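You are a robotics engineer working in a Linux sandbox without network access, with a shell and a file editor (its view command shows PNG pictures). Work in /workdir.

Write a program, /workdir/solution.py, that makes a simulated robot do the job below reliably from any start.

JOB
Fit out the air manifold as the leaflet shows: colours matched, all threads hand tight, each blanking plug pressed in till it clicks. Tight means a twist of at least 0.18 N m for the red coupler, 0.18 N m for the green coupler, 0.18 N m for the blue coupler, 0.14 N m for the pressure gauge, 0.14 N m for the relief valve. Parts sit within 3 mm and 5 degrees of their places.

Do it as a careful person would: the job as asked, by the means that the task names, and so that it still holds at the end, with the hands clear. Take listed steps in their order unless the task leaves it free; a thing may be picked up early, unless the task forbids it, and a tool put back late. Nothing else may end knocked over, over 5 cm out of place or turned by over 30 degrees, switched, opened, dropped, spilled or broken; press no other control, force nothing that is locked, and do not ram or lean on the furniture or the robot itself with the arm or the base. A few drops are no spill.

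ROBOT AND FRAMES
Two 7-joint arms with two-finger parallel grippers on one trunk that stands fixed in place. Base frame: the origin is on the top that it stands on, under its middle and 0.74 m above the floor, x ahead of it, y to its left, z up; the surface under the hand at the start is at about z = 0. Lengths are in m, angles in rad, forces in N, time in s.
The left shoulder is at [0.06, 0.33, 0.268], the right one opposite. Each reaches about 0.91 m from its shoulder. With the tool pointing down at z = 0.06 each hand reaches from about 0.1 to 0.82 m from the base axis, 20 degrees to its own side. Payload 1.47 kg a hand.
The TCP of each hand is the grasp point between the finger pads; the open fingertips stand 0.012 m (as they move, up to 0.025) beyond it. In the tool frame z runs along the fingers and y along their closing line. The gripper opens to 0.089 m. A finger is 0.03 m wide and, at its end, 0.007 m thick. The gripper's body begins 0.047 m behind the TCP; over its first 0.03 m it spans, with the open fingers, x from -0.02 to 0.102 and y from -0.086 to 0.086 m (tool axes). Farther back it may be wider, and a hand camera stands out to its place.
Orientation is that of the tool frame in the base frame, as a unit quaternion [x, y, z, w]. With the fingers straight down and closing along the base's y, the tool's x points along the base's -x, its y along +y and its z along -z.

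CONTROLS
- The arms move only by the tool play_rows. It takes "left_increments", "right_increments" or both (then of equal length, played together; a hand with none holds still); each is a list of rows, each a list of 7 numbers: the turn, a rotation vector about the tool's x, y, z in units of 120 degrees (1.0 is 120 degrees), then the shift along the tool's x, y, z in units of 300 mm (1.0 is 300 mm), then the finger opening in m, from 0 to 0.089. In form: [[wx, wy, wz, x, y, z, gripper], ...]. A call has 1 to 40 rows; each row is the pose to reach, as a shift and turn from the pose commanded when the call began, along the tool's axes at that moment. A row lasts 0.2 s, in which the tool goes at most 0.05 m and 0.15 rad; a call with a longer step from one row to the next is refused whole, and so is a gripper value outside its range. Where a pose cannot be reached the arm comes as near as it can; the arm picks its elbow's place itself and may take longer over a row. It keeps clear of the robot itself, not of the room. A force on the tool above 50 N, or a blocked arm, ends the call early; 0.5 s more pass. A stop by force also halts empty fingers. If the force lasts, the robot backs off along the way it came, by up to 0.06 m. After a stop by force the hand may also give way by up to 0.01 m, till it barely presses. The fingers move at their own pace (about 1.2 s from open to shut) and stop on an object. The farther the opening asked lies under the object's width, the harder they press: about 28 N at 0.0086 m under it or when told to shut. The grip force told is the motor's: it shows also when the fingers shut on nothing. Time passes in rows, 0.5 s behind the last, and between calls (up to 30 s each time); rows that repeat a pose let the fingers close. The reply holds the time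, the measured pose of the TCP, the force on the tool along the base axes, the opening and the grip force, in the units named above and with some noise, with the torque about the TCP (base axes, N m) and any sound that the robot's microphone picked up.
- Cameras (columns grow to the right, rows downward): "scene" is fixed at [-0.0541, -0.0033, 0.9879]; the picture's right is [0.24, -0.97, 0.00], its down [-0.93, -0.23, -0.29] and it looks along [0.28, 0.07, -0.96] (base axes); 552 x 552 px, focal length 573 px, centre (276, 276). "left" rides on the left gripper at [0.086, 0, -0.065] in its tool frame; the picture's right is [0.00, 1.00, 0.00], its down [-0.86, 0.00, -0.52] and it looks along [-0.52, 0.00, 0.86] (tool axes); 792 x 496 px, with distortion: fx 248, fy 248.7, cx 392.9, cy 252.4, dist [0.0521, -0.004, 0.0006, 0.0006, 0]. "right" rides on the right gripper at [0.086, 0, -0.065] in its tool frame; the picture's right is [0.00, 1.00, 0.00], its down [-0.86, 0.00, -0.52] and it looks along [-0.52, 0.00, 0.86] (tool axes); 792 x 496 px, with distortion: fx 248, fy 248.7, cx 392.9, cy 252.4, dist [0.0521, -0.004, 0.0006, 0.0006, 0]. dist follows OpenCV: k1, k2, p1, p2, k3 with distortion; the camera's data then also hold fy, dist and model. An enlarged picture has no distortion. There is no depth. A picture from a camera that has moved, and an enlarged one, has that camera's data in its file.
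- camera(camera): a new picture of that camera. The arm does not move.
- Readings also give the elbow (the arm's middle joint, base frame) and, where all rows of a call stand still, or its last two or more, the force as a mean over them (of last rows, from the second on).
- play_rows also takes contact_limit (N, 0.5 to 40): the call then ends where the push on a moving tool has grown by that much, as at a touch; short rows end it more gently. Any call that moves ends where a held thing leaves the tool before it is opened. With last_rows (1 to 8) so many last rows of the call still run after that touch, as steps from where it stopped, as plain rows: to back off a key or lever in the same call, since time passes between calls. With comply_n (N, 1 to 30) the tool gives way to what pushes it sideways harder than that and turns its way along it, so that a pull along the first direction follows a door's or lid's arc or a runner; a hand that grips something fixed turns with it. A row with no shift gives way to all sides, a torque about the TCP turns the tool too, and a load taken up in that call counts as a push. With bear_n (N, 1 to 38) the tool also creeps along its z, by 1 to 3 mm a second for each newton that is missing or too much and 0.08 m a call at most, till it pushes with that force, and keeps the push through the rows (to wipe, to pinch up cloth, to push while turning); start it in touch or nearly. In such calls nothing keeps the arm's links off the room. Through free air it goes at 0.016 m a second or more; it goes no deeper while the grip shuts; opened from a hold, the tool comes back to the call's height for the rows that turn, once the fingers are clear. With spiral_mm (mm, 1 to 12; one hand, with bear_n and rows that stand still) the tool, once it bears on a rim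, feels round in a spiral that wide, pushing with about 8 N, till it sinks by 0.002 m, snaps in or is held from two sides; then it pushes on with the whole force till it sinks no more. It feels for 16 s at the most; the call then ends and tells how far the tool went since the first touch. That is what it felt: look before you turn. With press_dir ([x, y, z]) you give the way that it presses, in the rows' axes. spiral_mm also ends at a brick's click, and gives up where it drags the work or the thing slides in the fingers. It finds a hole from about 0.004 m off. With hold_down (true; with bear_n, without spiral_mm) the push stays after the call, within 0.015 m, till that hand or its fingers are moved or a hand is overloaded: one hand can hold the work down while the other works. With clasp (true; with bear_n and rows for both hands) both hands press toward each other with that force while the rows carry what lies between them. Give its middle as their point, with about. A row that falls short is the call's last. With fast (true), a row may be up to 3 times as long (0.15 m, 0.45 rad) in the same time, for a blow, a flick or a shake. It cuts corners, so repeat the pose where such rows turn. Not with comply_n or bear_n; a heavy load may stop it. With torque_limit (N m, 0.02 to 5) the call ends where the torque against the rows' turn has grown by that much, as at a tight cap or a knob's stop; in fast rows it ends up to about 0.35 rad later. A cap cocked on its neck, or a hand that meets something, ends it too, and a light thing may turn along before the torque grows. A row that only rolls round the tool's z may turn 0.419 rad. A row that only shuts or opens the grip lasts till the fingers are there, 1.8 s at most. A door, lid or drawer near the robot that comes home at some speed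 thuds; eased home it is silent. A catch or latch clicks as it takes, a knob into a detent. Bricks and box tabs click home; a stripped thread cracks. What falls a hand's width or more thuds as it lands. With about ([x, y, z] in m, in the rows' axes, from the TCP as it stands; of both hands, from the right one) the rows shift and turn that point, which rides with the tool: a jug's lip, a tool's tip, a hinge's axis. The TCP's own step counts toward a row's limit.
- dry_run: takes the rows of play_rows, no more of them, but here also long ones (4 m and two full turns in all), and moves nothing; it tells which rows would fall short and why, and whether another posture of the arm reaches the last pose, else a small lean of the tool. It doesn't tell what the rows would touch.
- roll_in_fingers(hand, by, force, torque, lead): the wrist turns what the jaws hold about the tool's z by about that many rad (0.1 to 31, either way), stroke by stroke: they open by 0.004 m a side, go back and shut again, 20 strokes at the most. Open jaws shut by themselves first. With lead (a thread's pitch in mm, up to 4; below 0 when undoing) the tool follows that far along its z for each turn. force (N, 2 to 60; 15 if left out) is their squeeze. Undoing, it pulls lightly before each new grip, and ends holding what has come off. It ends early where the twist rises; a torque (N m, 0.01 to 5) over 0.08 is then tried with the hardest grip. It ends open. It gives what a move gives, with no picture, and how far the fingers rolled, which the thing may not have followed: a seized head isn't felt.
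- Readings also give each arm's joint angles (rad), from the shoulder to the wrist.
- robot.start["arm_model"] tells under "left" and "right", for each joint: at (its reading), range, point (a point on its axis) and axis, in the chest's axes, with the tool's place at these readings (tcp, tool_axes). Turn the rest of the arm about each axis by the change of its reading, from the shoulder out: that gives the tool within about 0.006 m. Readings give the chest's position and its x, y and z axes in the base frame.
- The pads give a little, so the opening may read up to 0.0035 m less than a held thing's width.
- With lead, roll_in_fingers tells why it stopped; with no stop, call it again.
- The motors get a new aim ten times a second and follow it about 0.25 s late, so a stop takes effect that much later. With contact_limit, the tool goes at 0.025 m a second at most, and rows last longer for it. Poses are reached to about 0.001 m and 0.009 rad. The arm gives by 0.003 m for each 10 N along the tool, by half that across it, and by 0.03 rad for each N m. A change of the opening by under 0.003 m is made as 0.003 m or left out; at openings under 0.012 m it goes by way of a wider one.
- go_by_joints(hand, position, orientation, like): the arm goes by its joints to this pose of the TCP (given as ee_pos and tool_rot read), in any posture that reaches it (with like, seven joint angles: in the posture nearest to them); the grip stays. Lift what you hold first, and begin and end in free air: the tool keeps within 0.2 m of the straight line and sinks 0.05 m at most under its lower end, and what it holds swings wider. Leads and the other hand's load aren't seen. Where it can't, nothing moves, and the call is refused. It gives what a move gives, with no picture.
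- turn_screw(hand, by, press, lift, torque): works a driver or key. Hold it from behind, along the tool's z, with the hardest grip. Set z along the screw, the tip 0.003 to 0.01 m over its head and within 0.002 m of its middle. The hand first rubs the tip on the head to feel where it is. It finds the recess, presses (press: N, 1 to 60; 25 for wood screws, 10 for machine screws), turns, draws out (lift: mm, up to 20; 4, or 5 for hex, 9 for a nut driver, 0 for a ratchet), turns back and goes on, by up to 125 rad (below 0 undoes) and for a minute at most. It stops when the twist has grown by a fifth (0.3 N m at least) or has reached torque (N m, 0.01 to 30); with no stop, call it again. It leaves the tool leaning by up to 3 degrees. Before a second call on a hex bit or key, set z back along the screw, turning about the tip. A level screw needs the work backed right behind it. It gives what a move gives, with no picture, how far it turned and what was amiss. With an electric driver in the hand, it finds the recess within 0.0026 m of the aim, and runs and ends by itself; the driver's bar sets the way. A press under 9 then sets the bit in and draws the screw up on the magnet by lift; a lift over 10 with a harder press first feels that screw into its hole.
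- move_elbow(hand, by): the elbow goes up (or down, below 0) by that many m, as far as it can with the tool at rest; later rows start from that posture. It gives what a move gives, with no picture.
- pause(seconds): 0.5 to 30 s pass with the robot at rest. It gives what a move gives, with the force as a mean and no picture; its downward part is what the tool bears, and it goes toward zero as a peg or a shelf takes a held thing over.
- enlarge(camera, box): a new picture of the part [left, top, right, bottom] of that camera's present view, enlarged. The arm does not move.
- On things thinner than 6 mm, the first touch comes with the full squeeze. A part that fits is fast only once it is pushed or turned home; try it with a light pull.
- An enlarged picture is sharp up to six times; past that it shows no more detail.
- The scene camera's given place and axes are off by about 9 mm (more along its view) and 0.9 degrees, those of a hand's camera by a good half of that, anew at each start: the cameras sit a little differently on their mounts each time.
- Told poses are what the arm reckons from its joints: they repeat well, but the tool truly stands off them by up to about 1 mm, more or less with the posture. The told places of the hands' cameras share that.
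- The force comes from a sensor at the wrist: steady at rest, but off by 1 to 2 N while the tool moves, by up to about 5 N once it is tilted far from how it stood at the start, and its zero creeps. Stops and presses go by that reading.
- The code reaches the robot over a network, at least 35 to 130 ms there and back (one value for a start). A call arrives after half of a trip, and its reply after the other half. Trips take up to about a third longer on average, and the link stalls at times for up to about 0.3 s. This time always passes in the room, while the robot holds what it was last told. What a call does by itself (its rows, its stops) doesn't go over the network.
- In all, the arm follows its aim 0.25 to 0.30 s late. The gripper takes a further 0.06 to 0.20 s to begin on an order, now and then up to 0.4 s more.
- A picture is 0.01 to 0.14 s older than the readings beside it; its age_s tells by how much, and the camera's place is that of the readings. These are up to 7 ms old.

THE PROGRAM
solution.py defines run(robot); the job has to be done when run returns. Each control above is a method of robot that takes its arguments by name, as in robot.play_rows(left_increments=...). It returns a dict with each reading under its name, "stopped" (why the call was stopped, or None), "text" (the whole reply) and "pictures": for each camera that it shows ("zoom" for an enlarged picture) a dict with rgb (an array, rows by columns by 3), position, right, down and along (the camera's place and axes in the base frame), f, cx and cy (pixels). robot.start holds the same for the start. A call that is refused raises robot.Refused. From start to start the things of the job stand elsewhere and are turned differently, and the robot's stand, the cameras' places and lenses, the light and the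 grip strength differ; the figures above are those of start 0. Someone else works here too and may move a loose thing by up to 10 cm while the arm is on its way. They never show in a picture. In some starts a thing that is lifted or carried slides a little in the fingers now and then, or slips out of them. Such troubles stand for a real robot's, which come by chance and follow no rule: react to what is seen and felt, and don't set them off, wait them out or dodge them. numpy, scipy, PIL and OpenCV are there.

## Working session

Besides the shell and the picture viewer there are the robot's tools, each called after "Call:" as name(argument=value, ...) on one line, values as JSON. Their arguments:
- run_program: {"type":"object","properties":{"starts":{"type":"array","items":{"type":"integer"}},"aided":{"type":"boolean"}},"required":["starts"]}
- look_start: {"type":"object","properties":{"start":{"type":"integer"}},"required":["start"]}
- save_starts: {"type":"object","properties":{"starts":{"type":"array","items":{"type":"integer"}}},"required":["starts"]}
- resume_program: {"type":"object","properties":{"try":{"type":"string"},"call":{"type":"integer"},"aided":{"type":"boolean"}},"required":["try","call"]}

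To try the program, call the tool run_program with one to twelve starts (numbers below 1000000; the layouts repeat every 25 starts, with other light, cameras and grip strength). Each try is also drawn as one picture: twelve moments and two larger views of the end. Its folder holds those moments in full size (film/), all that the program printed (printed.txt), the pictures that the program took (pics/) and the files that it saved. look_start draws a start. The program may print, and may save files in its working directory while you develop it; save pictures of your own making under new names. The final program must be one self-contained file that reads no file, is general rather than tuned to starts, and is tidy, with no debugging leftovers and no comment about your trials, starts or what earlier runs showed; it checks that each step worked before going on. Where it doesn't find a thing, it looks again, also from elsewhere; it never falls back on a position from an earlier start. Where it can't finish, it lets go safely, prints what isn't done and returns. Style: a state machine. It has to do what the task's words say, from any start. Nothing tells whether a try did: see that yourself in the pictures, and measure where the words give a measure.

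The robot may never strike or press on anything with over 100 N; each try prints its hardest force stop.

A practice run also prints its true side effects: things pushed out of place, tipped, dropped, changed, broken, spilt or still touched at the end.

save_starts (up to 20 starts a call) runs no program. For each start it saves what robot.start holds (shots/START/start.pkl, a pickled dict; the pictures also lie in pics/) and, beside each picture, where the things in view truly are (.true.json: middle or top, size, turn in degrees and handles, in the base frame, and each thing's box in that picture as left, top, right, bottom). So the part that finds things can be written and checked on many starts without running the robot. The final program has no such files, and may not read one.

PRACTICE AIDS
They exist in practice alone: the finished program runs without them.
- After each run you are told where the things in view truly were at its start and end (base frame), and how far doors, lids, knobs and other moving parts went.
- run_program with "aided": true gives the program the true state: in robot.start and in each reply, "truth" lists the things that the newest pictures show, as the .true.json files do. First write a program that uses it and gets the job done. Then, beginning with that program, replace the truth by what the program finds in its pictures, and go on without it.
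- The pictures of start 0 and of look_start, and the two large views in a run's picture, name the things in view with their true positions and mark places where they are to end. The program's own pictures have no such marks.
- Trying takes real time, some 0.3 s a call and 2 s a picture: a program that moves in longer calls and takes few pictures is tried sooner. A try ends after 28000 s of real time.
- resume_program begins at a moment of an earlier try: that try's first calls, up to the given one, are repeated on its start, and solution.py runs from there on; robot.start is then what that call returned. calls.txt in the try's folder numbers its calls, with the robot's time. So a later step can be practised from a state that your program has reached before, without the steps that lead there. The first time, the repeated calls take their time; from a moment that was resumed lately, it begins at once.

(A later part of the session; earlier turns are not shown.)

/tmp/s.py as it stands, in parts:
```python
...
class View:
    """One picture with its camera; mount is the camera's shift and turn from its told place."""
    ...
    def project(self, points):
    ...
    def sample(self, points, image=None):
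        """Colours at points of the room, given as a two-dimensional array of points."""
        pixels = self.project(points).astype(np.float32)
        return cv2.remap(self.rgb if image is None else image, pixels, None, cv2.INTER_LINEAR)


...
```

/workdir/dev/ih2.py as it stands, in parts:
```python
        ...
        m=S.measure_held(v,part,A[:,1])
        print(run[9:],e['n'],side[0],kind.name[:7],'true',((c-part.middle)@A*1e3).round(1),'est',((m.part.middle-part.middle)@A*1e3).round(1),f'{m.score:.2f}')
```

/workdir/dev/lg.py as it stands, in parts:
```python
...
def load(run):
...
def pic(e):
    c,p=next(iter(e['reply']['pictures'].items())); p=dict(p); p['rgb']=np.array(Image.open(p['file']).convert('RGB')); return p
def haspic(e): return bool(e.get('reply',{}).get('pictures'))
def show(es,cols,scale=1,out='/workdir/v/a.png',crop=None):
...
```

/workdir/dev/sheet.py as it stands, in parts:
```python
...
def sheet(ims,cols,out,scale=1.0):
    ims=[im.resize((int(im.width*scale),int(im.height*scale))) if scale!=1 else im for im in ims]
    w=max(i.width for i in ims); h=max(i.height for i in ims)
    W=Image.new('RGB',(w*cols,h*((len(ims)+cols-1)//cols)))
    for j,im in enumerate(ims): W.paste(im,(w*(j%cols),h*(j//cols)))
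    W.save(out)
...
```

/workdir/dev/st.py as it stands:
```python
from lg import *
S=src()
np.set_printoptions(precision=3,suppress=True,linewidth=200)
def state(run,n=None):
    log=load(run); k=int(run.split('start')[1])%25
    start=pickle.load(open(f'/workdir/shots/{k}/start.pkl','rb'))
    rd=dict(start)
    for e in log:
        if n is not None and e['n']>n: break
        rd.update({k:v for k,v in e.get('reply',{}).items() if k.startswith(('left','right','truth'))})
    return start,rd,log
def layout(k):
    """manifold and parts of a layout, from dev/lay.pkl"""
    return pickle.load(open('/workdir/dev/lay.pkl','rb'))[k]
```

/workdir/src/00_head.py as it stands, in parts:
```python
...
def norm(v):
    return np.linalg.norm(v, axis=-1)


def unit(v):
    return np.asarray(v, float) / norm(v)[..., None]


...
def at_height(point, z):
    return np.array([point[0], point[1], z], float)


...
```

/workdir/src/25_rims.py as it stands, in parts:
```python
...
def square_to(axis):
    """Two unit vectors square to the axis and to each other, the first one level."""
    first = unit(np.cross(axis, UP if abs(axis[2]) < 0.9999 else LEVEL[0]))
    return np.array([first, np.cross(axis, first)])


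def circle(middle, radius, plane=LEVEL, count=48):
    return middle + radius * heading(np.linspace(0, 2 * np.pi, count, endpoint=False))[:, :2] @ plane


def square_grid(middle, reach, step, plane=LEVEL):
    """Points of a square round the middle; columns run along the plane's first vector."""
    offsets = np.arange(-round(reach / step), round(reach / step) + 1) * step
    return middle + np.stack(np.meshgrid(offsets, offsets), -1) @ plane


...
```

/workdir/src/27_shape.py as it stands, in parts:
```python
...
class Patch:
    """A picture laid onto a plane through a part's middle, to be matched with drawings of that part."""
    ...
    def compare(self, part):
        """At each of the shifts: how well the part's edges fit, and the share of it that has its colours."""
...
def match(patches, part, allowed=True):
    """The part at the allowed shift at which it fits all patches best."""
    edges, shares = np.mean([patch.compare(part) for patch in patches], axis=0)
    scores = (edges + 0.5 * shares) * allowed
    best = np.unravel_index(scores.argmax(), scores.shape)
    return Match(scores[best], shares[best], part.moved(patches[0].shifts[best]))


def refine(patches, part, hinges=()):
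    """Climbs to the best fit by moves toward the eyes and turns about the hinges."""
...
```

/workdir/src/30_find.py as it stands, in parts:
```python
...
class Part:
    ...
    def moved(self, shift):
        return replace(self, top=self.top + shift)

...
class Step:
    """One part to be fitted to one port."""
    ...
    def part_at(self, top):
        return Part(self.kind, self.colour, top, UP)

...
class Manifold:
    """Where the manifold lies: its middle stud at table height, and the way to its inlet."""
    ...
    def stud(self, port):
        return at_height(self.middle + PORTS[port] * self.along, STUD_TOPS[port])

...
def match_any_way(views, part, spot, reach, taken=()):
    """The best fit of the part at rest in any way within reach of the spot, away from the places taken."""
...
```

Call:
run_program(starts=[1,2,5,6,8,9], aided=true)

```text
start 1: the program ran to its end; ended at 1149 s after 443 calls; force stops 0; side effects: none; picture: runs/029_start1/film.png
truly, at the start (base frame, m): sealing ring middle [0.118, 0.026, 0.015], turned -40.0 degrees; sealing ring middle [0.18, -0.025, 0.015], turned -40.0 degrees; sealing ring middle [0.424, -0.502, 0.015], turned -23.0 degrees; red coupler middle [0.222, 0.026, 0.028], turned -40.0 degrees; red blanking plug middle [0.264, 0.077, 0.027], turned -40.0 degrees; green coupler middle [0.449, -0.441, 0.028], turned -23.0 degrees; green blanking plug middle [0.474, -0.38, 0.027], turned -23.0 degrees; blue coupler middle [0.523, -0.472, 0.028], turned -23.0 degrees; blue blanking plug middle [0.548, -0.411, 0.027], turned -23.0 degrees; pressure gauge middle [0.187, 0.113, 0.024], turned -40.0 degrees; relief valve middle [0.497, -0.533, 0.029], turned -23.0 degrees; leaflet middle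 [0.555, -0.043, 0.133], turned -50.0 degrees; parts board middle [0.486, -0.456, 0.011], turned -23.0 degrees; parts board middle [0.191, 0.051, 0.011], turned -40.0 degrees
truly, at the end (base frame, m): sealing ring middle [0.222, -0.157, 0.048], turned -40.0 degrees; sealing ring middle [0.266, -0.201, 0.048], turned -75.0 degrees; sealing ring middle [0.309, -0.245, 0.048], turned 49.0 degrees; red coupler middle [0.221, -0.158, 0.073], turned -94.0 degrees; red blanking plug middle [0.221, -0.158, 0.101], turned -87.0 degrees; green coupler middle [0.265, -0.202, 0.073], turned 24.0 degrees; green blanking plug middle [0.265, -0.202, 0.101], turned 14.0 degrees; blue coupler middle [0.309, -0.245, 0.073], turned 18.0 degrees; blue blanking plug middle [0.309, -0.245, 0.101], turned 12.0 degrees; pressure gauge middle [0.17, -0.106, 0.065], turned -74.0 degrees; relief valve middle [0.353, -0.29, 0.07], turned 4.0 degrees; leaflet middle [0.555, -0.043, 0.133], turned -50.0 degrees; parts board middle [0.487, -0.456, 0.011], turned -23.0 degrees; can of leak finder middle [0.202, 0.442, 0.103], turned -45.0 degrees; parts board middle [0.191, 0.051, 0.011], turned -40.0 degrees
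[136] sealing ring on the blue port slid [ 2.6  0.  -2. ]
calls 443 clock 1149.4

start 2: the program ran to its end; ended at 1318 s after 524 calls; force stops 0; side effects: none; picture: runs/029_start2/film.png
truly, at the start (base frame, m): sealing ring middle [0.118, 0.568, 0.015], turned -87.0 degrees; sealing ring middle [0.123, 0.488, 0.015], turned -87.0 degrees; red coupler middle [0.188, 0.492, 0.028], turned -87.0 degrees; red blanking plug middle [0.254, 0.496, 0.027], turned -87.0 degrees; green coupler middle [0.231, -0.08, 0.028], turned -89.0 degrees; green blanking plug middle [0.297, -0.078, 0.027], turned -89.0 degrees; blue coupler middle [0.233, -0.16, 0.028], turned -89.0 degrees; blue blanking plug middle [0.299, -0.158, 0.027], turned -89.0 degrees; pressure gauge middle [0.228, 0.577, 0.024], turned -87.0 degrees; relief valve middle [0.167, -0.161, 0.029], turned -89.0 degrees; leaflet middle [0.47, 0.261, 0.133], turned -81.0 degrees; parts board middle [0.186, 0.532, 0.011], turned -87.0 degrees; parts board middle [0.232, -0.12, 0.011], turned -89.0 degrees
truly, at the end (base frame, m): sealing ring middle [0.195, 0.282, 0.048], turned 154.0 degrees; sealing ring middle [0.195, 0.22, 0.048], turned 178.0 degrees; sealing ring middle [0.195, 0.157, 0.048], turned -114.0 degrees; red coupler middle [0.195, 0.282, 0.073], turned -155.0 degrees; red blanking plug middle [0.195, 0.282, 0.101], turned -147.0 degrees; green coupler middle [0.195, 0.22, 0.073], turned -61.0 degrees; green blanking plug middle [0.195, 0.22, 0.101], turned -89.0 degrees; blue coupler middle [0.195, 0.158, 0.073], turned -49.0 degrees; blue blanking plug middle [0.195, 0.158, 0.101], turned -66.0 degrees; pressure gauge middle [0.195, 0.355, 0.065], turned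 -168.0 degrees; relief valve middle [0.195, 0.095, 0.07], turned -106.0 degrees; leaflet middle [0.47, 0.261, 0.133], turned -81.0 degrees; parts board middle [0.232, -0.12, 0.011], turned -89.0 degrees; parts board middle [0.186, 0.532, 0.011], turned -87.0 degrees
[162] sealing ring on the blue port slid [0.1 0.  3.5]
[172] examine -> CHOOSE [0.1937 0.1578 0.048 ] found []
calls 524 clock 1318.2

start 5: the program ran to its end; ended at 1221 s after 473 calls; force stops 0; side effects: none; picture: runs/029_start5/film.png
truly, at the start (base frame, m): sealing ring middle [0.261, 0.453, 0.015], turned -66.0 degrees; sealing ring middle [0.294, 0.38, 0.015], turned -66.0 degrees; sealing ring middle [0.128, -0.049, 0.015], turned -106.0 degrees; red coupler middle [0.354, 0.408, 0.028], turned -66.0 degrees; red blanking plug middle [0.414, 0.435, 0.027], turned -66.0 degrees; green coupler middle [0.192, -0.066, 0.028], turned -106.0 degrees; green blanking plug middle [0.255, -0.084, 0.026], turned -106.0 degrees; blue coupler middle [0.17, -0.143, 0.028], turned -106.0 degrees; blue blanking plug middle [0.234, -0.161, 0.026], turned -106.0 degrees; pressure gauge middle [0.362, 0.501, 0.024], turned -66.0 degrees; relief valve middle [0.107, -0.126, 0.029], turned -106.0 degrees; leaflet middle [0.506, 0.037, 0.133], turned -105.0 degrees; parts board middle [0.338, 0.444, 0.011], turned -66.0 degrees
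truly, at the end (base frame, m): sealing ring middle [0.196, 0.182, 0.048], turned -137.0 degrees; sealing ring middle [0.195, 0.119, 0.048], turned -101.0 degrees; sealing ring middle [0.195, 0.058, 0.048], turned -94.0 degrees; red coupler middle [0.195, 0.182, 0.073], turned 165.0 degrees; red blanking plug middle [0.195, 0.182, 0.101], turned -161.0 degrees; green coupler middle [0.195, 0.12, 0.073], turned -86.0 degrees; green blanking plug middle [0.195, 0.12, 0.101], turned -107.0 degrees; blue coupler middle [0.195, 0.058, 0.073], turned -89.0 degrees; blue blanking plug middle [0.195, 0.058, 0.101], turned -82.0 degrees; pressure gauge middle [0.195, 0.255, 0.065], turned 80.0 degrees; relief valve middle [0.195, -0.005, 0.07], turned -102.0 degrees; parts board middle [0.181, -0.105, 0.011], turned -106.0 degrees; leaflet middle [0.506, 0.037, 0.133], turned -105.0 degrees; parts board middle [0.338, 0.444, 0.011], turned -66.0 degrees
coupler on the green port: the fingers met something on the way down
[196] recover -> EXAMINE
[198] examine -> CHOOSE [ 0.1929 -0.0659  0.028 ] found [(array([ 0.1925, -0.0664,  0.0275]), np.float64(0.0))]
[205] coupler on the green port: right lean 0.00>0.00 port=True cost 0 w 0.027
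calls 473 clock 1220.8

start 6: the program ran to its end; ended at 1591 s after 661 calls; force stops 0; side effects: none; picture: runs/029_start6/film.png
truly, at the start (base frame, m): sealing ring middle [0.173, 0.308, 0.015], turned -100.0 degrees; sealing ring middle [0.16, 0.229, 0.015], turned -100.0 degrees; sealing ring middle [0.27, -0.287, 0.015], turned -100.0 degrees; red coupler middle [0.225, 0.218, 0.028], turned -100.0 degrees; red blanking plug middle [0.29, 0.206, 0.027], turned -100.0 degrees; green coupler middle [0.335, -0.299, 0.028], turned -100.0 degrees; green blanking plug middle [0.4, -0.311, 0.027], turned -100.0 degrees; blue coupler middle [0.321, -0.378, 0.028], turned -100.0 degrees; blue blanking plug middle [0.386, -0.39, 0.027], turned -100.0 degrees; pressure gauge middle [0.283, 0.291, 0.024], turned -100.0 degrees; relief valve middle [0.256, -0.366, 0.029], turned -100.0 degrees; leaflet middle [0.57, -0.128, 0.133], turned -89.0 degrees; parts board middle [0.328, -0.339, 0.011], turned -100.0 degrees; parts board middle [0.232, 0.257, 0.011], turned -100.0 degrees
truly, at the end (base frame, m): sealing ring middle [0.195, -0.08, 0.048], turned -45.0 degrees; sealing ring middle [0.196, -0.018, 0.048], turned 8.0 degrees; sealing ring middle [0.195, -0.142, 0.048], turned -124.0 degrees; red coupler middle [0.195, -0.018, 0.073], turned -71.0 degrees; red blanking plug middle [0.195, -0.018, 0.101], turned -148.0 degrees; green coupler middle [0.195, -0.08, 0.073], turned -46.0 degrees; green blanking plug middle [0.195, -0.08, 0.101], turned -53.0 degrees; blue coupler middle [0.195, -0.142, 0.073], turned -11.0 degrees; blue blanking plug middle [0.195, -0.142, 0.101], turned -44.0 degrees; pressure gauge middle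 [0.195, 0.055, 0.065], turned -134.0 degrees; relief valve middle [0.195, -0.205, 0.07], turned -63.0 degrees; parts board middle [0.328, -0.339, 0.011], turned -100.0 degrees; parts board middle [0.232, 0.257, 0.011], turned -100.0 degrees; leaflet middle [0.57, -0.128, 0.133], turned -89.0 degrees
np.float64(0.0))]
[155] sealing ring on the red port: left lean 0.00>0.00 port=True cost 9 w 0.024
sealing ring on the red port: the fingers met something on the way down
[159] recover -> EXAMINE
[161] examine -> CHOOSE [ 0.1789 -0.0012  0.0447] found [(array([ 0.1722, -0.0266,  0.0522]), np.float64(1.44)), (array([ 0.1795, -0.0013,  0.0455]), np.float64(0.0))]
[168] sealing ring on the red port: right lean 0.00>0.00 port=True cost 13 w 0.024
sealing ring on the red port: the right hand was stopped: stopped in row 6 (right hand): the held thing left the tool; the commanded pose is now the measured one
[175] recover -> EXAMINE
[179] examine -> CHOOSE [ 0.1794 -0.0025  0.002 ] found [(array([ 0.1722, -0.0266,  0.0522]), np.float64(1.44)), (array([ 0.1767, -0.0009,  0.044 ]), np.float64(0.0))]
[186] sealing ring on the red port: right lean 0.00>0.00 port=True cost 9 w 0.024
sealing ring on the red port: the fingers did not close on the part
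[192] recover -> EXAMINE
[194] examine -> CHOOSE [ 0.1767 -0.0009  0.044 ] found [(array([ 0.1722, -0.0266,  0.0522]), np.float64(1.44)), (array([ 0.1796, -0.0004,  0.044 ]), np.float64(0.0))]
[201] sealing ring on the red port: right lean 0.00>0.00 port=True cost 9 w 0.024
[220] examine -> CHOOSE [ 0.1962 -0.0184  0.048 ] found [(array([ 0.1722, -0.0266,  0.0522]), np.float64(1.44)), (array([ 0.1944, -0.0139,  0.0572]), np.float64(0.66))]
[227] sealing ring on the red port: right lean -0.52>0.14 port=True cost 39 w 0.024
[248] examine -> CHOOSE [ 0.1962 -0.0184  0.048 ] found [(array([ 0.1722, -0.0266,  0.0522]), np.float64(1.44)), (array([ 0.1957, -0.0181,  0.0529]), np.float64(0.13))]
[255] sealing ring on the red port: left lean -0.40>-0.53 port=True cost 37 w 0.024
[263] sealing ring on the red port slid [-19.3   0.    4.1]
[278] sealing ring on the green port: right lean 0.00>0.00 port=False cost 60 w 0.024
sealing ring on the green port: the fingers did not close on the part
[283] recover -> EXAMINE
[285] examine -> CHOOSE [ 0.1722 -0.0266  0.0522] found [(array([ 0.1816, -0.0314,  0.0489]), np.float64(0.44))]
[292] sealing ring on the green port: right lean 0.00>-0.44 port=True cost 5 w 0.024
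[313] examine -> CHOOSE [ 0.196  -0.0804  0.048 ] found []
[434] coupler on the blue port slid [-3.  0.  1.]
[626] examine -> CHOOSE [ 0.3867 -0.3902  0.0265] found [(array([ 0.3863, -0.3902,  0.0267]), np.float64(0.0))]
[633] blanking plug on the blue port: right lean 0.00>0.00 port=True cost 2 w 0.018
calls 661 clock 1591.1

start 8: the program ran to its end; ended at 1128 s after 443 calls; force stops 0; side effects: none; picture: runs/029_start8/film.png
truly, at the start (base frame, m): sealing ring middle [0.251, 0.364, 0.015], turned -114.0 degrees; sealing ring middle [0.219, 0.291, 0.015], turned -114.0 degrees; sealing ring middle [0.181, -0.234, 0.015], turned -84.0 degrees; red coupler middle [0.279, 0.264, 0.028], turned -114.0 degrees; red blanking plug middle [0.34, 0.237, 0.027], turned -114.0 degrees; green coupler middle [0.247, -0.227, 0.028], turned -84.0 degrees; green blanking plug middle [0.313, -0.221, 0.027], turned -84.0 degrees; blue coupler middle [0.255, -0.307, 0.028], turned -84.0 degrees; blue blanking plug middle [0.321, -0.3, 0.027], turned -84.0 degrees; pressure gauge middle [0.354, 0.321, 0.024], turned -114.0 degrees; relief valve middle [0.189, -0.313, 0.029], turned -84.0 degrees; leaflet middle [0.581, 0.032, 0.133], turned -90.0 degrees; parts board middle [0.251, -0.267, 0.011], turned -84.0 degrees; parts board middle [0.295, 0.3, 0.011], turned -114.0 degrees
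truly, at the end (base frame, m): sealing ring middle [0.195, 0.081, 0.048], turned -173.0 degrees; sealing ring middle [0.195, 0.02, 0.048], turned -164.0 degrees; sealing ring middle [0.195, -0.041, 0.048], turned -60.0 degrees; red coupler middle [0.195, 0.082, 0.073], turned -131.0 degrees; red blanking plug middle [0.195, 0.082, 0.101], turned -163.0 degrees; green coupler middle [0.195, 0.02, 0.073], turned -80.0 degrees; green blanking plug middle [0.195, 0.02, 0.101], turned -24.0 degrees; blue coupler middle [0.195, -0.042, 0.073], turned -44.0 degrees; blue blanking plug middle [0.195, -0.042, 0.101], turned -25.0 degrees; pressure gauge middle [0.195, 0.155, 0.065], turned -170.0 degrees; relief valve middle [0.195, -0.105, 0.07], turned -34.0 degrees; parts board middle [0.25, -0.267, 0.011], turned -84.0 degrees; parts board middle [0.295, 0.301, 0.011], turned -114.0 degrees; leaflet middle [0.581, 0.032, 0.133], turned -90.0 degrees; can of leak finder middle [0.605, 0.52, 0.103], turned -90.0 degrees
calls 443 clock 1128.3

start 9: the program ran to its end; ended at 1204 s after 477 calls; force stops 0; side effects: none; picture: runs/029_start9/film.png
truly, at the start (base frame, m): sealing ring middle [0.213, 0.465, 0.015], turned -114.0 degrees; sealing ring middle [0.181, 0.391, 0.015], turned -114.0 degrees; sealing ring middle [0.129, -0.075, 0.015], turned -104.0 degrees; red coupler middle [0.241, 0.365, 0.028], turned -114.0 degrees; red blanking plug middle [0.302, 0.339, 0.027], turned -114.0 degrees; green coupler middle [0.193, -0.091, 0.028], turned -104.0 degrees; green blanking plug middle [0.257, -0.107, 0.027], turned -104.0 degrees; blue coupler middle [0.174, -0.168, 0.028], turned -104.0 degrees; blue blanking plug middle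 [0.238, -0.185, 0.027], turned -104.0 degrees; pressure gauge middle [0.315, 0.422, 0.024], turned -114.0 degrees; relief valve middle [0.11, -0.152, 0.029], turned -104.0 degrees; leaflet middle [0.56, 0.107, 0.133], turned -93.0 degrees; parts board middle [0.257, 0.402, 0.011], turned -114.0 degrees; parts board middle [0.184, -0.13, 0.011], turned -104.0 degrees
truly, at the end (base frame, m): sealing ring middle [0.195, 0.182, 0.048], turned 162.0 degrees; sealing ring middle [0.195, 0.12, 0.048], turned -174.0 degrees; sealing ring middle [0.195, 0.058, 0.048], turned -92.0 degrees; red coupler middle [0.195, 0.182, 0.073], turned -170.0 degrees; red blanking plug middle [0.195, 0.182, 0.101], turned -66.0 degrees; green coupler middle [0.195, 0.12, 0.073], turned -89.0 degrees; green blanking plug middle [0.195, 0.12, 0.101], turned -80.0 degrees; blue coupler middle [0.195, 0.058, 0.073], turned -110.0 degrees; blue blanking plug middle [0.195, 0.058, 0.101], turned -91.0 degrees; pressure gauge middle [0.195, 0.255, 0.065], turned 70.0 degrees; relief valve middle [0.195, -0.005, 0.07], turned -101.0 degrees; parts board middle [0.183, -0.129, 0.011], turned -104.0 degrees; leaflet middle [0.56, 0.107, 0.133], turned -93.0 degrees; parts board middle [0.257, 0.402, 0.011], turned -114.0 degrees
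[419] examine -> CHOOSE [ 0.2573 -0.1071  0.0265] found [(array([ 0.256 , -0.1063,  0.0275]), np.float64(0.0))]
[426] blanking plug on the green port: right lean 0.00>0.00 port=True cost 0 w 0.018
calls 477 clock 1203.6
```

```bash
cd /workdir/dev; head -20 ../runs/029_start6/printed.txt | cut -c1-200; python3 ev.py 029_start6 40 | grep -v "SLIDE \[.\?[01]\. .\?[01]\. .\?[01]\.\]" | cut -c1-170; python3 calls.py 029_start6 84-125 | cut -c1-200
```

```text
[95] sealing ring on the red port slid [-5.1  0.   4.6]
[112] examine -> CHOOSE [ 0.1962 -0.0184  0.048 ] found [(array([ 0.1722, -0.0266,  0.0522]), np.float64(1.44))]
[148] examine -> CHOOSE [ 0.1962 -0.0184  0.048 ] found [(array([ 0.1722, -0.0266,  0.0522]), np.float64(1.44)), (array([ 0.1789, -0.0012,  0.0447]), np.float64(0.0))]
[155] sealing ring on the red port: left lean 0.00>0.00 port=True cost 9 w 0.024
sealing ring on the red port: the fingers met something on the way down
[159] recover -> EXAMINE
[161] examine -> CHOOSE [ 0.1789 -0.0012  0.0447] found [(array([ 0.1722, -0.0266,  0.0522]), np.float64(1.44)), (array([ 0.1795, -0.0013,  0.0455]), np.float64(0.0))]
[168] sealing ring on the red port: right lean 0.00>0.00 port=True cost 13 w 0.024
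sealing ring on the red port: the right hand was stopped: stopped in row 6 (right hand): the held thing left the tool; the commanded pose is now the measured one
[175] recover -> EXAMINE
[179] examine -> CHOOSE [ 0.1794 -0.0025  0.002 ] found [(array([ 0.1722, -0.0266,  0.0522]), np.float64(1.44)), (array([ 0.1767, -0.0009,  0.044 ]), np.float64(0.0))]
[186] sealing ring on the red port: right lean 0.00>0.00 port=True cost 9 w 0.024
sealing ring on the red port: the fingers did not close on the part
[192] recover -> EXAMINE
[194] examine -> CHOOSE [ 0.1767 -0.0009  0.044 ] found [(array([ 0.1722, -0.0266,  0.0522]), np.float64(1.44)), (array([ 0.1796, -0.0004,  0.044 ]), np.float64(0.0))]
[201] sealing ring on the red port: right lean 0.00>0.00 port=True cost 9 w 0.024
[220] examine -> CHOOSE [ 0.1962 -0.0184  0.048 ] found [(array([ 0.1722, -0.0266,  0.0522]), np.float64(1.44)), (array([ 0.1944, -0.0139,  0.0572]), np.float64(0.66))]
[227] sealing ring on the red port: right lean -0.52>0.14 port=True cost 39 w 0.024
[248] examine -> CHOOSE [ 0.1962 -0.0184  0.048 ] found [(array([ 0.1722, -0.0266,  0.0522]), np.float64(1.44)), (array([ 0.1957, -0.0181,  0.0529]), np.float64(0.13))]
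[255] sealing ring on the red port: left lean -0.40>-0.53 port=True cost 37 w 0.024
6 | 175 grasp red sealing ring STOP stopped in row 6 (right hand): the held thing left the tool; the commanded pose is now the measured 
6 | 175 grasp red sealing ring SLIDE [-19.  10.   3.] tilt 54
84 grasp red se l go_by_   -> [286.  -27.9 459.6] F [-1.2  0.3 -0.5] w 41.9 t 75.4 
85 grasp red se l go_by_   -> [472.   76.9 480.8] F [-1.7  0.3  0.5] w 41.9 t 76.9 
86 grasp red se l go_by_   -> [469.3 247.7 276.1] F [-0.9  0.4  0.8] w 41.9 t 78.7 
87 grasp red se l go_by_   -> [222.3 299.7 194.8] F [-0.2  0.  -0.4] w 41.9 t 80.2 
89 grasp red se l play_r  7r [ 16.5 -35.3 136. ] -> [178.2 311.6  61.3] F [-0.3  0.  -0.4] w 41.9 t 82.3 
91 grasp red se l play_r  3r [2.  0.2 3.5] -> [179.3 312.5  57.3] F [-0.2  0.  -0.5] w 41.9 t 83.6 
92 grasp red se l play_r {'contact_limit': 5} 10r [ 7.3 -0.  21.4] -> [179.3 312.5  34.4] F [-0.2 -0.1 -0.4] w 41.9 t 86.2 
93 grasp red se l play_r  1r [0 0 0] -> [179.3 312.5  34.4] F [-0.1  0.  -0.3] w 23.0 t 88.0 
94 grasp red se l play_r  7r [ -6.5   0.  -18.9] -> [179.5 312.2  54.5] F [-0.2 -0.1 -0.4] w 23.0 t 90.0 
95 grasp red se l play_r  10r [ -15.5   31.2 -143.3] -> [223.3 305.5 195. ] F [-0.3 -0.1 -0.2] w 23.0 t 92.6 
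96 carry red se l go_by_   -> [196.2 -18.4 194.9] F [-0.4  0.2  0.2] w 23.0 t 96.2 
97 carry red se l play_r  5r [35.   0.  81.7] -> [191.6 -12.9 106.4] F [-0.6  0.2  0.3] w 23.0 t 97.8 
100 seat red sea l play_r {'contact_limit': 8} 4r [12.8 -0.6 13.9] -> [186.   -8.4  89.4] F [-0.5  0.3  0.3] w 23.0 t 100.8 
101 seat red sea l play_r {'contact_limit': 7} 13r [ 7.1  0.  20.8] -> [186.2  -9.1  80.1] F [-0.5  0.2  0.5] w 23.0 t 102.8 stopped in row 7 (left hand): CONTACT
102 seat red sea l play_r {'bear_n': 10, 'spiral_mm': 5} 10r [0 0 0] -> [184.3  -7.1  73. ] F [-0.3  0.1  0.4] w 23.0 t 110.3 the left tool went since the first touch: [-0.0019, 0.0018, -0.0068] | sto
103 seat red sea l play_r  1r [0 0 0] -> [184.6  -7.   72.8] F [-0.4  0.1  0.3] w 35.5 t 111.5 
104 seat red sea l play_r  9r [ -42.5   -0.3 -114.4] -> [184.7  -6.7 195.3] F [-0.4  0.1  0.2] w 35.5 t 113.9 
105 approach red r play_r  1r [0 0 0] -> [ 395.4 -510.5  339.8] F [ 0.2  0.  -0.4] w 38.4 t 115.7 
106 approach red l go_by_   -> [269.2 263.3 320.4] F [ 0.1  0.2 -0.2] w 35.5 t 117.8 
107 approach red r go_by_   -> [ 407.4 -208.8  266.4] F [ 0.7  0.5 -0.7] w 38.4 t 119.5 
108 approach red r go_by_   -> [195.6 -18.5 194.9] F [-0.1  0.1 -0.8] w 38.4 t 121.3 
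109 approach red r play_r  6r [-0.  0. 95.] -> [196.1 -18.2  99.6] F [ 0.2  0.  -0.4] w 38.4 t 123.1 
110 check red se r play_r  3r [0. 0. 0.] -> [196.1 -18.2  99.8] F [ 0.2  0.  -0.4] w 38.4 t 124.3 
112 check red se r play_r  8r [ -0.  -0. -95.] -> [196.2 -18.5 195.2] F [ 0.6  0.4 -0.7] w 38.4 t 126.6 
113 examine red  r play_r  1r [0 0 0] -> [196.2 -18.6 194.8] F [ 0.6  0.3 -0.7] w 89.0 t 128.5 
114 examine red  r go_by_   -> [199.2 -18.7 194.7] F [ 0.5  0.2 -0.1] w 89.0 t 129.3 
115 examine red  r play_r  9r [ 0. -0. 20.] -> [199.2 -18.8 175.5] F [ 0.1  0.5 -0.1] w 89.0 t 131.7 
117 examine red  r play_r  15r [-0. -0.  0.] -> [198.8 -18.6 174.8] F [ 0.   0.2 -0.3] w 89.0 t 135.3 
119 examine red  r play_r  5r [  0.  -0. -20.] -> [199.1 -19.1 195. ] F [ 0.2  0.1 -0.7] w 89.0 t 137.0 
120 grasp red se r go_by_   -> [ 269.4 -263.4  320.1] F [ 0.4  0.  -0.2] w 89.0 t 147.9 
121 grasp red se l play_r  1r [0 0 0] -> [269.2 263.  320.1] F [-0.1  0.1  0. ] w 42.2 t 149.1 
122 grasp red se l go_by_   -> [445.7 282.  337.1] F [-0.5  0.8  0.8] w 42.2 t 150.6 
123 grasp red se l go_by_   -> [514.3 168.3 427.4] F [-1.5  0.2  0.7] w 42.2 t 152.1 
124 grasp red se l go_by_   -> [403.   25.8 429.6] F [-1.8  0.   0.1] w 42.2 t 153.6 
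125 grasp red se l go_by_   -> [231.3  34.9 306.7] F [-1.  -0.2 -0.4] w 42.2 t 155.1 
```

```bash
cd /workdir/dev; python3 - <<'E'
from st import *
from scipy.spatial.transform import Rotation as R
log=load('029_start6'); rd={}
for e in log:
    r=e.get('reply',{}); rd.update({k:v for k,v in r.items() if k.startswith(('left','right'))})
    if e['n'] in(90,93,95,98,99,103,111,128,129,130,133,134,135,136,137,138,139,140,147):
        p=np.array(rd['left_ee_pos']); A=R.from_quat(rd['left_tool_rot']).as_matrix()
        ts=[t for t in r.get('truth',[]) if 'ring' in t['name']]
        print(e['n'],e['name'],e['tag'][:10],(p*1e3).round(1),f"lean {np.arcsin(A[2,0]):.2f}",[(np.round(np.array(t['centre'])*1e3),t['tilt'],((np.array(t['centre'])-p)@A*1e3).round(1)) for t in ts if S.norm(t['centre']-p)<0.06])
es=[e for e in log if haspic(e) and 88<=e['n']<=147]
print([e['n'] for e in es]); show([e for e in es if e['n'] in(90,98,99,111)]+[e for e in es if 126<e['n']<142][-2:],3,0.55)
E
```

```text
90 enlarge grasp red  [178.2 311.6  61.3] lean -0.33 [(array([173., 308.,  15.]), 0, array([ 9. ,  0. , 45.8]))]
93 play_rows grasp red  [179.3 312.5  34.4] lean -0.33 [(array([173., 308.,  15.]), 0, array([-1. ,  0. , 20.9]))]
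95 play_rows grasp red  [223.3 305.5 195. ] lean -0.33 [(array([217., 301., 176.]), 0, array([-1.2,  0. , 20.5]))]
98 enlarge carry red  [191.6 -12.9 106.4] lean -0.33 [(array([197., -18.,  87.]), 2, array([-0.8,  0.6, 20.8]))]
99 enlarge carry red  [191.6 -12.9 106.4] lean -0.33 [(array([197., -19.,  87.]), 2, array([-1.5, -0. , 21. ]))]
103 play_rows seat red s [184.6  -7.   72.8] lean -0.36 [(array([189., -11.,  53.]), 67, array([ 1.3,  0.6, 20.6]))]
111 enlarge check red  [269.2 263.  320.1] lean 0.00 []
128 play_rows grasp red  [165.1 225.6  61. ] lean -0.33 [(array([160., 229.,  15.]), 0, array([ 9.1,  0.3, 45.5]))]
129 enlarge grasp red  [165.1 225.6  61. ] lean -0.33 [(array([160., 229.,  15.]), 0, array([ 9.1,  0.3, 45.5]))]
130 play_rows grasp red  [165.2 225.9  57. ] lean -0.33 [(array([160., 229.,  15.]), 0, array([ 7.9,  0.6, 41.7]))]
133 play_rows grasp red  [165.6 225.3  54.7] lean -0.33 [(array([160., 229.,  35.]), 0, array([-0. ,  0.3, 20.8]))]
134 play_rows grasp red  [177.  214.1 195.2] lean -0.33 [(array([171., 218., 175.]), 0, array([-0.3,  0.4, 21.4]))]
135 go_by_joints carry red  [196.4 -18.8 194.9] lean -0.33 [(array([189., -19., 175.]), 0, array([-0.5,  0.3, 21.2]))]
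136 play_rows carry red  [202.4 -17.9 106.4] lean -0.33 [(array([189., -11.,  53.]), 67, array([ 4.6, -6.7, 54.9])), (array([195., -18.,  87.]), 0, array([-0.7,  0.2, 20.8]))]
137 enlarge carry red  [202.4 -17.9 106.4] lean -0.33 [(array([189., -11.,  53.]), 67, array([ 4.6, -6.7, 54.9])), (array([195., -18.,  87.]), 0, array([-0.7,  0.2, 20.8]))]
138 enlarge carry red  [202.4 -17.9 106.4] lean -0.33 [(array([189., -11.,  53.]), 67, array([ 4.6, -6.7, 54.9])), (array([195., -18.,  87.]), 0, array([-0.7,  0.2, 20.8]))]
139 play_rows seat red s [202.5 -17.6  86.4] lean -0.33 [(array([189., -11.,  53.]), 67, array([-2. , -6.5, 36. ])), (array([195., -18.,  67.]), 0, array([-0.8,  0.5, 20.8]))]
140 play_rows seat red s [202.6 -17.8  70.7] lean -0.33 [(array([179.,  -2.,  44.]), 0, array([-13.7, -15.7,  33. ])), (array([195., -18.,  51.]), 3, array([-0.8,  0.3, 21.1]))]
147 enlarge check red  [196.  -18.6 100. ] lean -0.00 [(array([195., -18.,  48.]), 0, array([-1. , -0.3, 52. ]))]
[88, 90, 98, 99, 111, 116, 118, 127, 129, 137, 138, 147]
```

View /workdir/v/a.png

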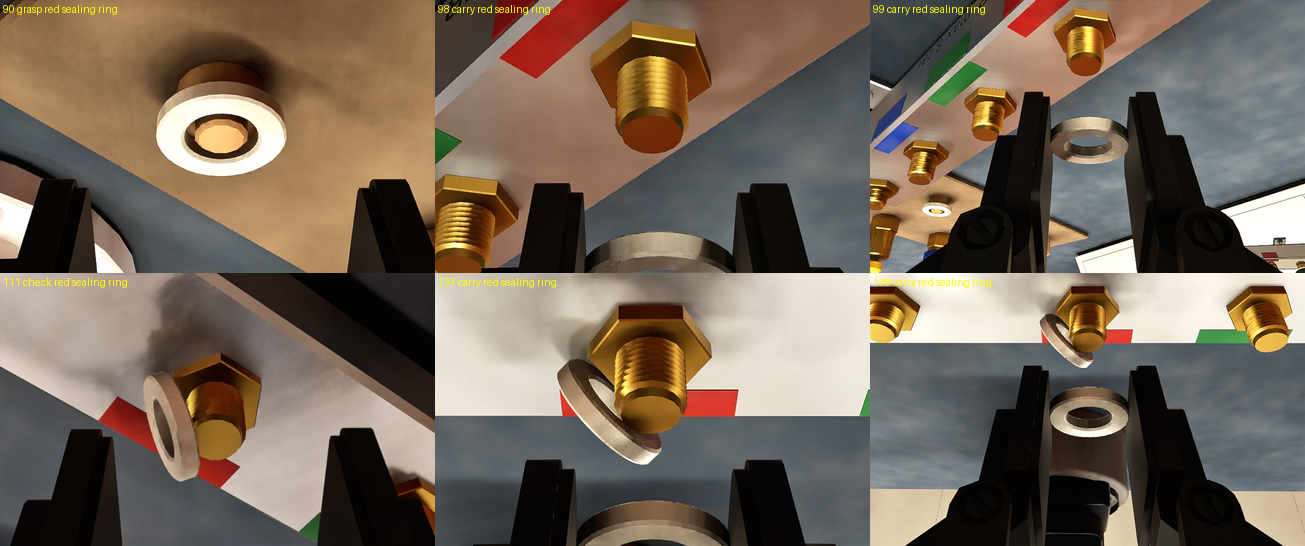

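```bash
cd /workdir/dev; cat > ih3.py <<'E'
from ih2 import *
import cv2; cv2.setNumThreads(1)
def held_cases(runs):
    for run in runs:
        start,_,log=state(run); rd=dict(start); stt=pickle.load(open(f'/workdir/runs/{run}/state.pkl','rb')); rel=None
        for i,e in enumerate(log):
            rd.update({k:v for k,v in e.get('reply',{}).items() if k.startswith(('left','right'))})
            if haspic(e) and e['tag'].startswith('carry') and not (i+1<len(log) and haspic(log[i+1])):
                side=e['kw']['camera']; kind=[k for k in S.KINDS if k.name in e['tag']][0]
                p=np.array(rd[side+'_ee_pos']); A=R.from_quat(rd[side+'_tool_rot']).as_matrix()
                ts=sorted([t for t in e['reply'].get('truth',[]) if kind.name in t['name'] and S.norm(t['centre']-p)<0.04],key=lambda t:S.norm(t['centre']-p))
                if not ts or ts[0]['tilt']>6: continue
                v=S.View(pic(e),stt[side]); port=e['tag'].split()[1]; step=S.Step(kind,port)
                M=S.Manifold(*stt['M']); nominal=S.at_height(M.stud(port),step.mouth+kind.length+0.025)
                yield run,e,v,step.part_at(nominal),A,np.array(ts[0]['centre'])
if __name__=='__main__':
    out=[]
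    for run,e,v,part,A,c in held_cases(sys.argv[1:]):
        sight=S.unit(v.position-part.middle); closing=A[:,1]; plane=np.array([closing,np.cross(sight,closing)])
        P=[S.Patch(v,part,0.011,0.0003,plane)]; allowed=np.abs(P[0].shifts@closing)<0.002
        ds=np.arange(-0.012,0.0121,0.001); maps=[]
        for d in ds:
            ed,sh=P[0].compare(part.moved(d*sight)); maps.append(np.stack([ed,sh]).astype(np.float32))
        out.append(dict(run=run,n=e['n'],kind=part.kind.name,maps=np.array(maps),shifts=P[0].shifts@A,sight=sight@A,true=(c-part.middle)@A,ds=ds))
    pickle.dump(out,open('ih3.pkl','wb')); print(len(out))
E
OMP_NUM_THREADS=1 python3 ih3.py $(cd ../runs; ls -d 026* 028* 029*); python3 - <<'E'
import pickle,numpy as np
np.set_printoptions(precision=2,suppress=True,linewidth=220)
D=pickle.load(open('/workdir/dev/ih3.pkl','rb'))
rows=[]
for d in D:
    sc=(d['maps'][:,0]+0.5*d['maps'][:,1])*(np.abs(d['shifts'][...,1])<0.002)
    k=np.unravel_index(sc.argmax(),sc.shape); est=d['ds'][k[0]]*d['sight']+d['shifts'][k[1:]]
    err=est-d['true']; pos=d['ds'][:,None,None,None]*d['sight']+d['shifts']
    near=sc*(np.linalg.norm(pos[...,[0,2]],axis=-1)<0.002)
    rows.append((d['kind'],err@d['sight']*1e3,np.linalg.norm(np.cross(err,d['sight']))*1e3))
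    if np.linalg.norm(est[[0,2]])>0.0028 or np.linalg.norm(d['true'][[0,2]])>0.0025: print(d['run'][2:],d['n'],d['kind'][:7],'true',(d['true']*1e3).round(1),'est',(est*1e3).round(1),f'best {sc.max():.2f} near {near.max():.2f}')
for k in set(r[0] for r in rows):
    a=np.array([r[1:] for r in rows if r[0]==k]); print(k,len(a),'depth err mean/sd',a[:,0].mean().round(2),a[:,0].std().round(2),'across',a[:,1].mean().round(2))
E
```

```text
141
6_start13 119 sealing true [-0.5  0.1  0.2] est [-4.  -0.6  3.1] best 1.00 near 1.00
6_start13 144 sealing true [-0.6 -0.2  0.2] est [-2.8  0.6  1.4] best 0.89 near 0.88
6_start14 148 sealing true [ 1.4 -0.1 -0.3] est [ 3.  -0.5 -2.7] best 0.71 near 0.70
6_start7 208 coupler true [-1.2  0.2  0. ] est [-2.9  1.  -0.1] best 0.89 near 0.87
8_start13 262 coupler true [ 0.3 -0.3 -1. ] est [-3.4 -0.3  0.6] best 1.02 near 1.00
8_start13 342 relief  true [-0.7  0.1  1.1] est [-2.5  1.7  1.7] best 0.89 near 0.88
8_start14 101 sealing true [-0.8 -0.7 -0.8] est [-3.6  0.2  0.6] best 0.96 near 0.92
8_start14 128 sealing true [ 0.5  0.3 -0. ] est [ 1.9  0.1 -3.7] best 0.78 near 0.77
8_start7 100 sealing true [-0.8 -0.5  0.3] est [-3.3 -0.   2.4] best 1.01 near 1.00
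8_start7 155 sealing true [-0.5 -0.4  0.1] est [ 2.6 -1.7 -3. ] best 0.70 near 0.70
8_start7 407 blankin true [-0.  -0.   0.5] est [-2.3 -0.3  1.9] best 0.84 near 0.83
8_start7 451 blankin true [-0.  -0.2 -0.5] est [-3.1  0.4  1.2] best 0.67 near 0.66
9_start1 120 sealing true [-0.8  0.1 -1. ] est [ 1.6 -0.3 -2.6] best 0.69 near 0.68
9_start1 140 sealing true [ 1.4  0.4 -0. ] est [ 4.  -0.5 -3.1] best 0.73 near 0.71
9_start2 115 sealing true [-1.  -0.7  0.2] est [-3.9 -0.3  3.1] best 0.80 near 0.79
9_start2 166 sealing true [ 1.2 -0.4 -0. ] est [2.6 0.9 1.2] best 0.59 near 0.57
9_start5 141 sealing true [-1.3  0.2  1. ] est [ 2.4  0.2 -1.9] best 0.75 near 0.75
9_start6 99 sealing true [-0.9  0.2  0.3] est [-4.5  0.4  4.1] best 0.78 near 0.77
9_start6 213 sealing true [-0.2 -0.4  0. ] est [ 4.2  0.5 -4.3] best 0.56 near 0.55
9_start6 400 coupler true [-1.6 -0.2 -0. ] est [-3.4  1.   0.9] best 0.95 near 0.93
9_start6 439 coupler true [-1.3 -0.9  0. ] est [-4.1  0.1  1.6] best 1.01 near 0.99
9_start6 567 blankin true [-1.3  0.1  0.5] est [-2.4 -0.2  1.9] best 0.83 near 0.83
9_start6 645 blankin true [-0.6 -0.1  0.5] est [-3.5  0.4  2.2] best 0.86 near 0.85
9_start8 140 sealing true [-0.9 -0.   0.2] est [-2.6 -0.6  1.7] best 0.86 near 0.86
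9_start8 400 blankin true [-0.9  0.1 -0.5] est [-3.7  0.8  2. ] best 0.54 near 0.54
9_start8 430 blankin true [-0.9  0.3 -0.5] est [-3.4  1.1  2.2] best 0.74 near 0.74
blanking plug 34 depth err mean/sd -1.12 1.25 across 1.01
relief valve 12 depth err mean/sd -0.63 0.95 across 1.14
pressure gauge 12 depth err mean/sd -0.14 0.66 across 1.21
coupler 38 depth err mean/sd -1.27 0.87 across 1.05
sealing ring 45 depth err mean/sd 0.43 2.5 across 0.76
```

```bash
cd /workdir/dev; cat > ex.py <<'E'
"""replays an examine: ex.py RUN n  (n = first picture)"""
from st import *
import cv2
def overlay(v,part,col,im):
    pl=S.square_to(part.axis)
    for s in part.kind.sections:
        for d in s[:2]:
            for r in (s.radius,s.bore):
                if r: cv2.polylines(im,[np.int32(v.project(S.circle(part.top-d*part.axis,r,pl)).round())],True,col,1)
def replay(run,n):
    log=load(run); stt=pickle.load(open(f'/workdir/runs/{run}/state.pkl','rb')); es=[e for e in log if haspic(e) and e['n']>=n][:2]
    _,port,name=es[0]['tag'].split(' ',2); kind=[k for k in S.KINDS if k.name==name][0]
    return [S.View(pic(e),stt[e['kw']['camera']]) for e in es],S.Step(kind,port),S.Manifold(*stt['M']),[t for t in es[0]['reply']['truth'] if name in t['name']]
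if __name__=='__main__':
  ims=[]
  for n in sys.argv[2:]:
    views,step,M,T=replay(sys.argv[1],int(n)); part=step.part_at(S.at_height(M.stud(step.port),step.kind.seated))
    print([(t['centre'],t['tilt']) for t in T if S.norm(t['centre']-part.top)<0.05])
    I=[v.rgb.copy() for v in views]
    for h,col in zip([0.003,0.013,0.042,0.046],[(255,0,0),(0,255,0),(0,0,255),(255,0,255)]):
        m=S.match_any_way(views,part,S.at_height(part.middle,h),0.025,[]); P=[S.Patch(v,m.part,0.004,0.0003) for v in views]; f=S.refine(P,m.part,S.square_to(m.part.axis))
        print(h,f'{m.score:.2f}',m.part.middle,round(m.part.tilt,2),f'-> {f.score:.2f} {f.share:.2f}',f.part.middle,round(f.part.tilt,2),[np.round(S.match([S.Patch(v,f.part,0.0003,0.0003)],f.part)[:2],2) for v in views])
        for v,im in zip(views,I): overlay(v,f.part,col,im)
    ims+=[Image.fromarray(im[60:436,170:620]) for im in I]
  sheet(ims,2,'/workdir/v/a.png')
E
python3 ex.py 029_start6 116 150
```

```text
[([0.189, -0.011, 0.053], 67)]
0.003 0.72 [0.191 0.005 0.015] 1.57 -> 0.68 1.00 [0.19  0.003 0.012] 1.42 [array([0.61, 1.  ], dtype=float32), array([0.75, 1.  ], dtype=float32)]
0.013 0.76 [ 0.186 -0.022  0.023] 0.9 -> 0.69 0.61 [ 0.186 -0.022  0.02 ] 0.91 [array([0.42, 0.35], dtype=float32), array([0.96, 0.85], dtype=float32)]
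0.042 0.83 [ 0.172 -0.027  0.054] 1.57 -> 0.81 0.99 [ 0.172 -0.027  0.052] 1.44 [array([0.63, 0.97], dtype=float32), array([0.99, 0.99], dtype=float32)]
0.046 0.82 [ 0.173 -0.025  0.058] 1.57 -> 0.81 0.99 [ 0.173 -0.027  0.053] 1.42 [array([0.64, 0.98], dtype=float32), array([0.99, 0.99], dtype=float32)]
[([0.179, -0.002, 0.044], 0), ([0.195, -0.018, 0.048], 0)]
0.003 0.77 [ 0.206 -0.038  0.013] 0.9 -> 0.67 0.99 [ 0.204 -0.031  0.007] 0.84 [array([0.59, 1.  ], dtype=float32), array([0.75, 0.98], dtype=float32)]
0.013 0.76 [ 0.208 -0.039  0.023] 0.9 -> 0.66 0.98 [ 0.208 -0.036  0.025] 0.75 [array([0.64, 1.  ], dtype=float32), array([0.7 , 0.98], dtype=float32)]
0.042 1.05 [ 0.179 -0.001  0.044] 0.0 -> 1.11 0.92 [ 0.179 -0.001  0.045] 0.01 [array([0.99, 0.92], dtype=float32), array([1.23, 0.92], dtype=float32)]
0.046 1.01 [ 0.179 -0.001  0.048] 0.0 -> 1.12 0.92 [ 0.179 -0.001  0.045] 0.03 [array([0.99, 0.91], dtype=float32), array([1.24, 0.92], dtype=float32)]
```

View /workdir/v/a.png

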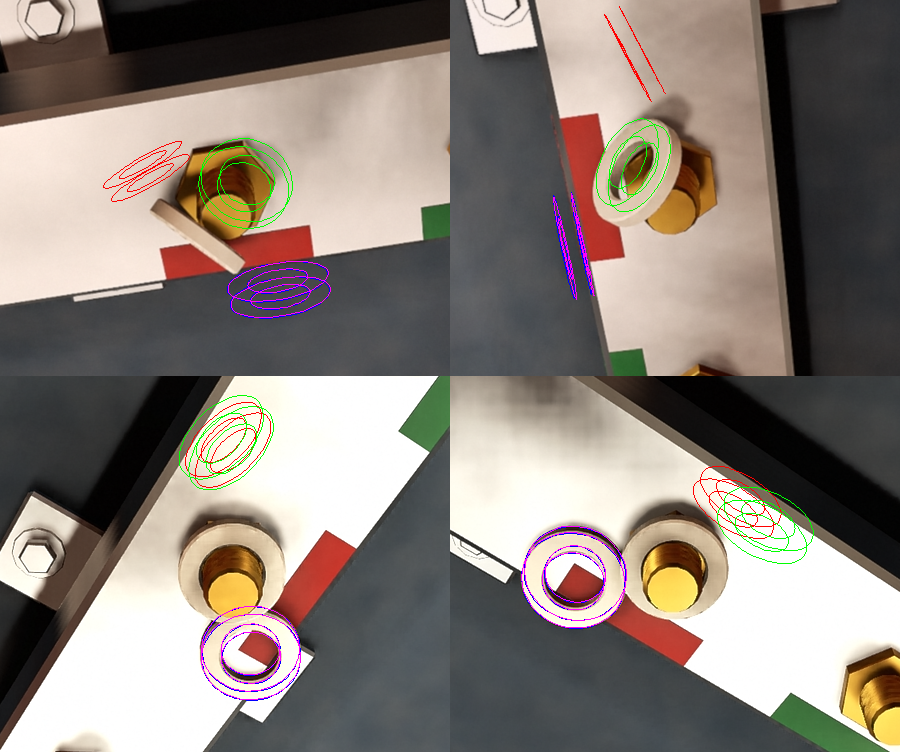

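```bash
cd /workdir/dev; python3 calls.py 029_start5 189-199 x| cut -c1-200; python3 - <<'E'
from st import *
log=load('029_start5')
for e in log:
    if e['n'] in (194,195,196,197) and 'reply' in e: print(e['n'],[(t['name'][:9],t['centre'],t['tilt']) for t in e['reply']['truth'] if 'green c' in t['name']], e['reply'].get('right_joint angles'))
show([e for e in log if haspic(e) and 185<e['n']<197][-2:],2,0.6)
E
```

```text
189 grasp green  l go_by_   -> [345.  238.4 399.9] F [ 0.1 -0.2  0.4] w 39.3 t 351.1 
190 grasp green  r play_r  1r [0 0 0] -> [229.4 -82.2 320.2] F [-0.2  0.4 -0.1] w 45.2 t 352.4 
191 grasp green  r go_by_   -> [193.2 -65.7 194.9] F [-0.1  0.1  0.2] w 45.2 t 353.7 
192 enlarge grasp green coupler
193 grasp green  r play_r  6r [ -0.2  -0.1 100. ] -> [192.2 -65.8  94.9] F [ 0.  -0.4  0.4] w 45.2 t 355.8 
194 enlarge grasp green coupler
195 grasp green  r play_r  3r [0.4 0.4 4. ] -> [193.5 -66.5  91. ] F [-0.4 -0.3  0.2] w 44.9 t 357.2 
196 grasp green  r play_r {'contact_limit': 5} 19r [-0. -0. 48.] -> [193.2 -66.2  65.5] F [-0.5 -0.3  1.4] w 45.2 t 360.1 stopped in row 11 (right hand): CONTACT
197 recover gree r play_r  1r [0 0 0] -> [193.3 -66.   65.5] F [-0.5 -0.1  1. ] w 44.9 t 360.9 
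198 recover gree r play_r  9r [   0.1   -0.2 -129.5] -> [193.7 -66.2 195.2] F [-0.3  0.   0. ] w 45.2 t 363.4 
199 examine gree r play_r  1r [0 0 0] -> [193.7 -66.2 194.9] F [-0.3  0.   0.1] w 88.8 t 365.5 
194 [('green cou', [0.192, -0.066, 0.028], 0)] None
195 [('green cou', [0.192, -0.066, 0.028], 0)] [1.084, -0.351, 0.019, 2.834, 0.012, 0.658, 0.464]
196 [('green cou', [0.192, -0.066, 0.028], 0)] [1.08, -0.26, 0.026, 2.855, 0.016, 0.546, 0.463]
197 [('green cou', [0.192, -0.066, 0.028], 0)] [1.08, -0.26, 0.026, 2.855, 0.014, 0.546, 0.463]
```

```bash
cd /workdir/dev; python3 - <<'E'
from st import *
log=load('029_start5'); seen={}
for e in log:
    for t in e.get('reply',{}).get('truth',[]): seen.setdefault(t['name'],t)
for k,t in seen.items():
    if not any(x in k for x in('ring','coupler','plug')): print(k,{a:b for a,b in t.items() if a not in('name','box')})
es=[e for e in log if haspic(e) and e['n']==192]; v=S.View(pic(es[0])); 
e=[e for e in log if haspic(e) and e['name']=='camera'][0]; v=S.View(pic(e),pickle.load(open('/workdir/runs/029_start5/state.pkl','rb'))[e['kw']['camera']])
import cv2
ims=[]
for z in (0.042,0.004):
    g=S.square_grid(np.array([.195,.13,z]),0.25,0.0005,np.array([[0,-1.,0],[-1.,0,0]]))[380:620]; im=v.sample(g)
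    for k in range(-25,26,5): cv2.line(im,(500-int((k/100-0.01)/0.0005),0),(500-int((k/100-0.01)/0.0005),25),(255,255,0)); cv2.putText(im,str(k),(500-int((k/100-0.01)/0.0005),38),0,.4,(255,255,0))
    ims.append(Image.fromarray(im))
sheet(ims,1,'/workdir/v/a.png')
E
```

```text
pressure gauge {'centre': [0.362, 0.501, 0.024], 'size': [0.05, 0.05, 0.038], 'yaw': -66.0, 'tilt': 0, 'foot_top_z': [0.005, 0.043]}
relief valve {'centre': [0.107, -0.126, 0.029], 'size': [0.024, 0.024, 0.048], 'yaw': -106.0, 'tilt': 0, 'foot_top_z': [0.005, 0.053]}
leaflet {'centre': [0.506, 0.037, 0.133], 'size': [0.42, 0.193, 0.265], 'yaw': -105.0, 'tilt': 0, 'foot_top_z': [0.0, 0.265]}
parts board {'centre': [0.338, 0.444, 0.011], 'size': [0.16, 0.2, 0.022], 'yaw': -66.0, 'tilt': 0, 'foot_top_z': [0.0, 0.022]}
can of leak finder {'centre': [0.605, 0.62, 0.103], 'size': [0.066, 0.064, 0.206], 'yaw': -90.0, 'tilt': 0, 'foot_top_z': [0.0, 0.206]}
can of chain lube {'centre': [0.595, 0.86, 0.103], 'size': [0.066, 0.064, 0.206], 'yaw': -90.0, 'tilt': 0, 'foot_top_z': [0.0, 0.206]}
```

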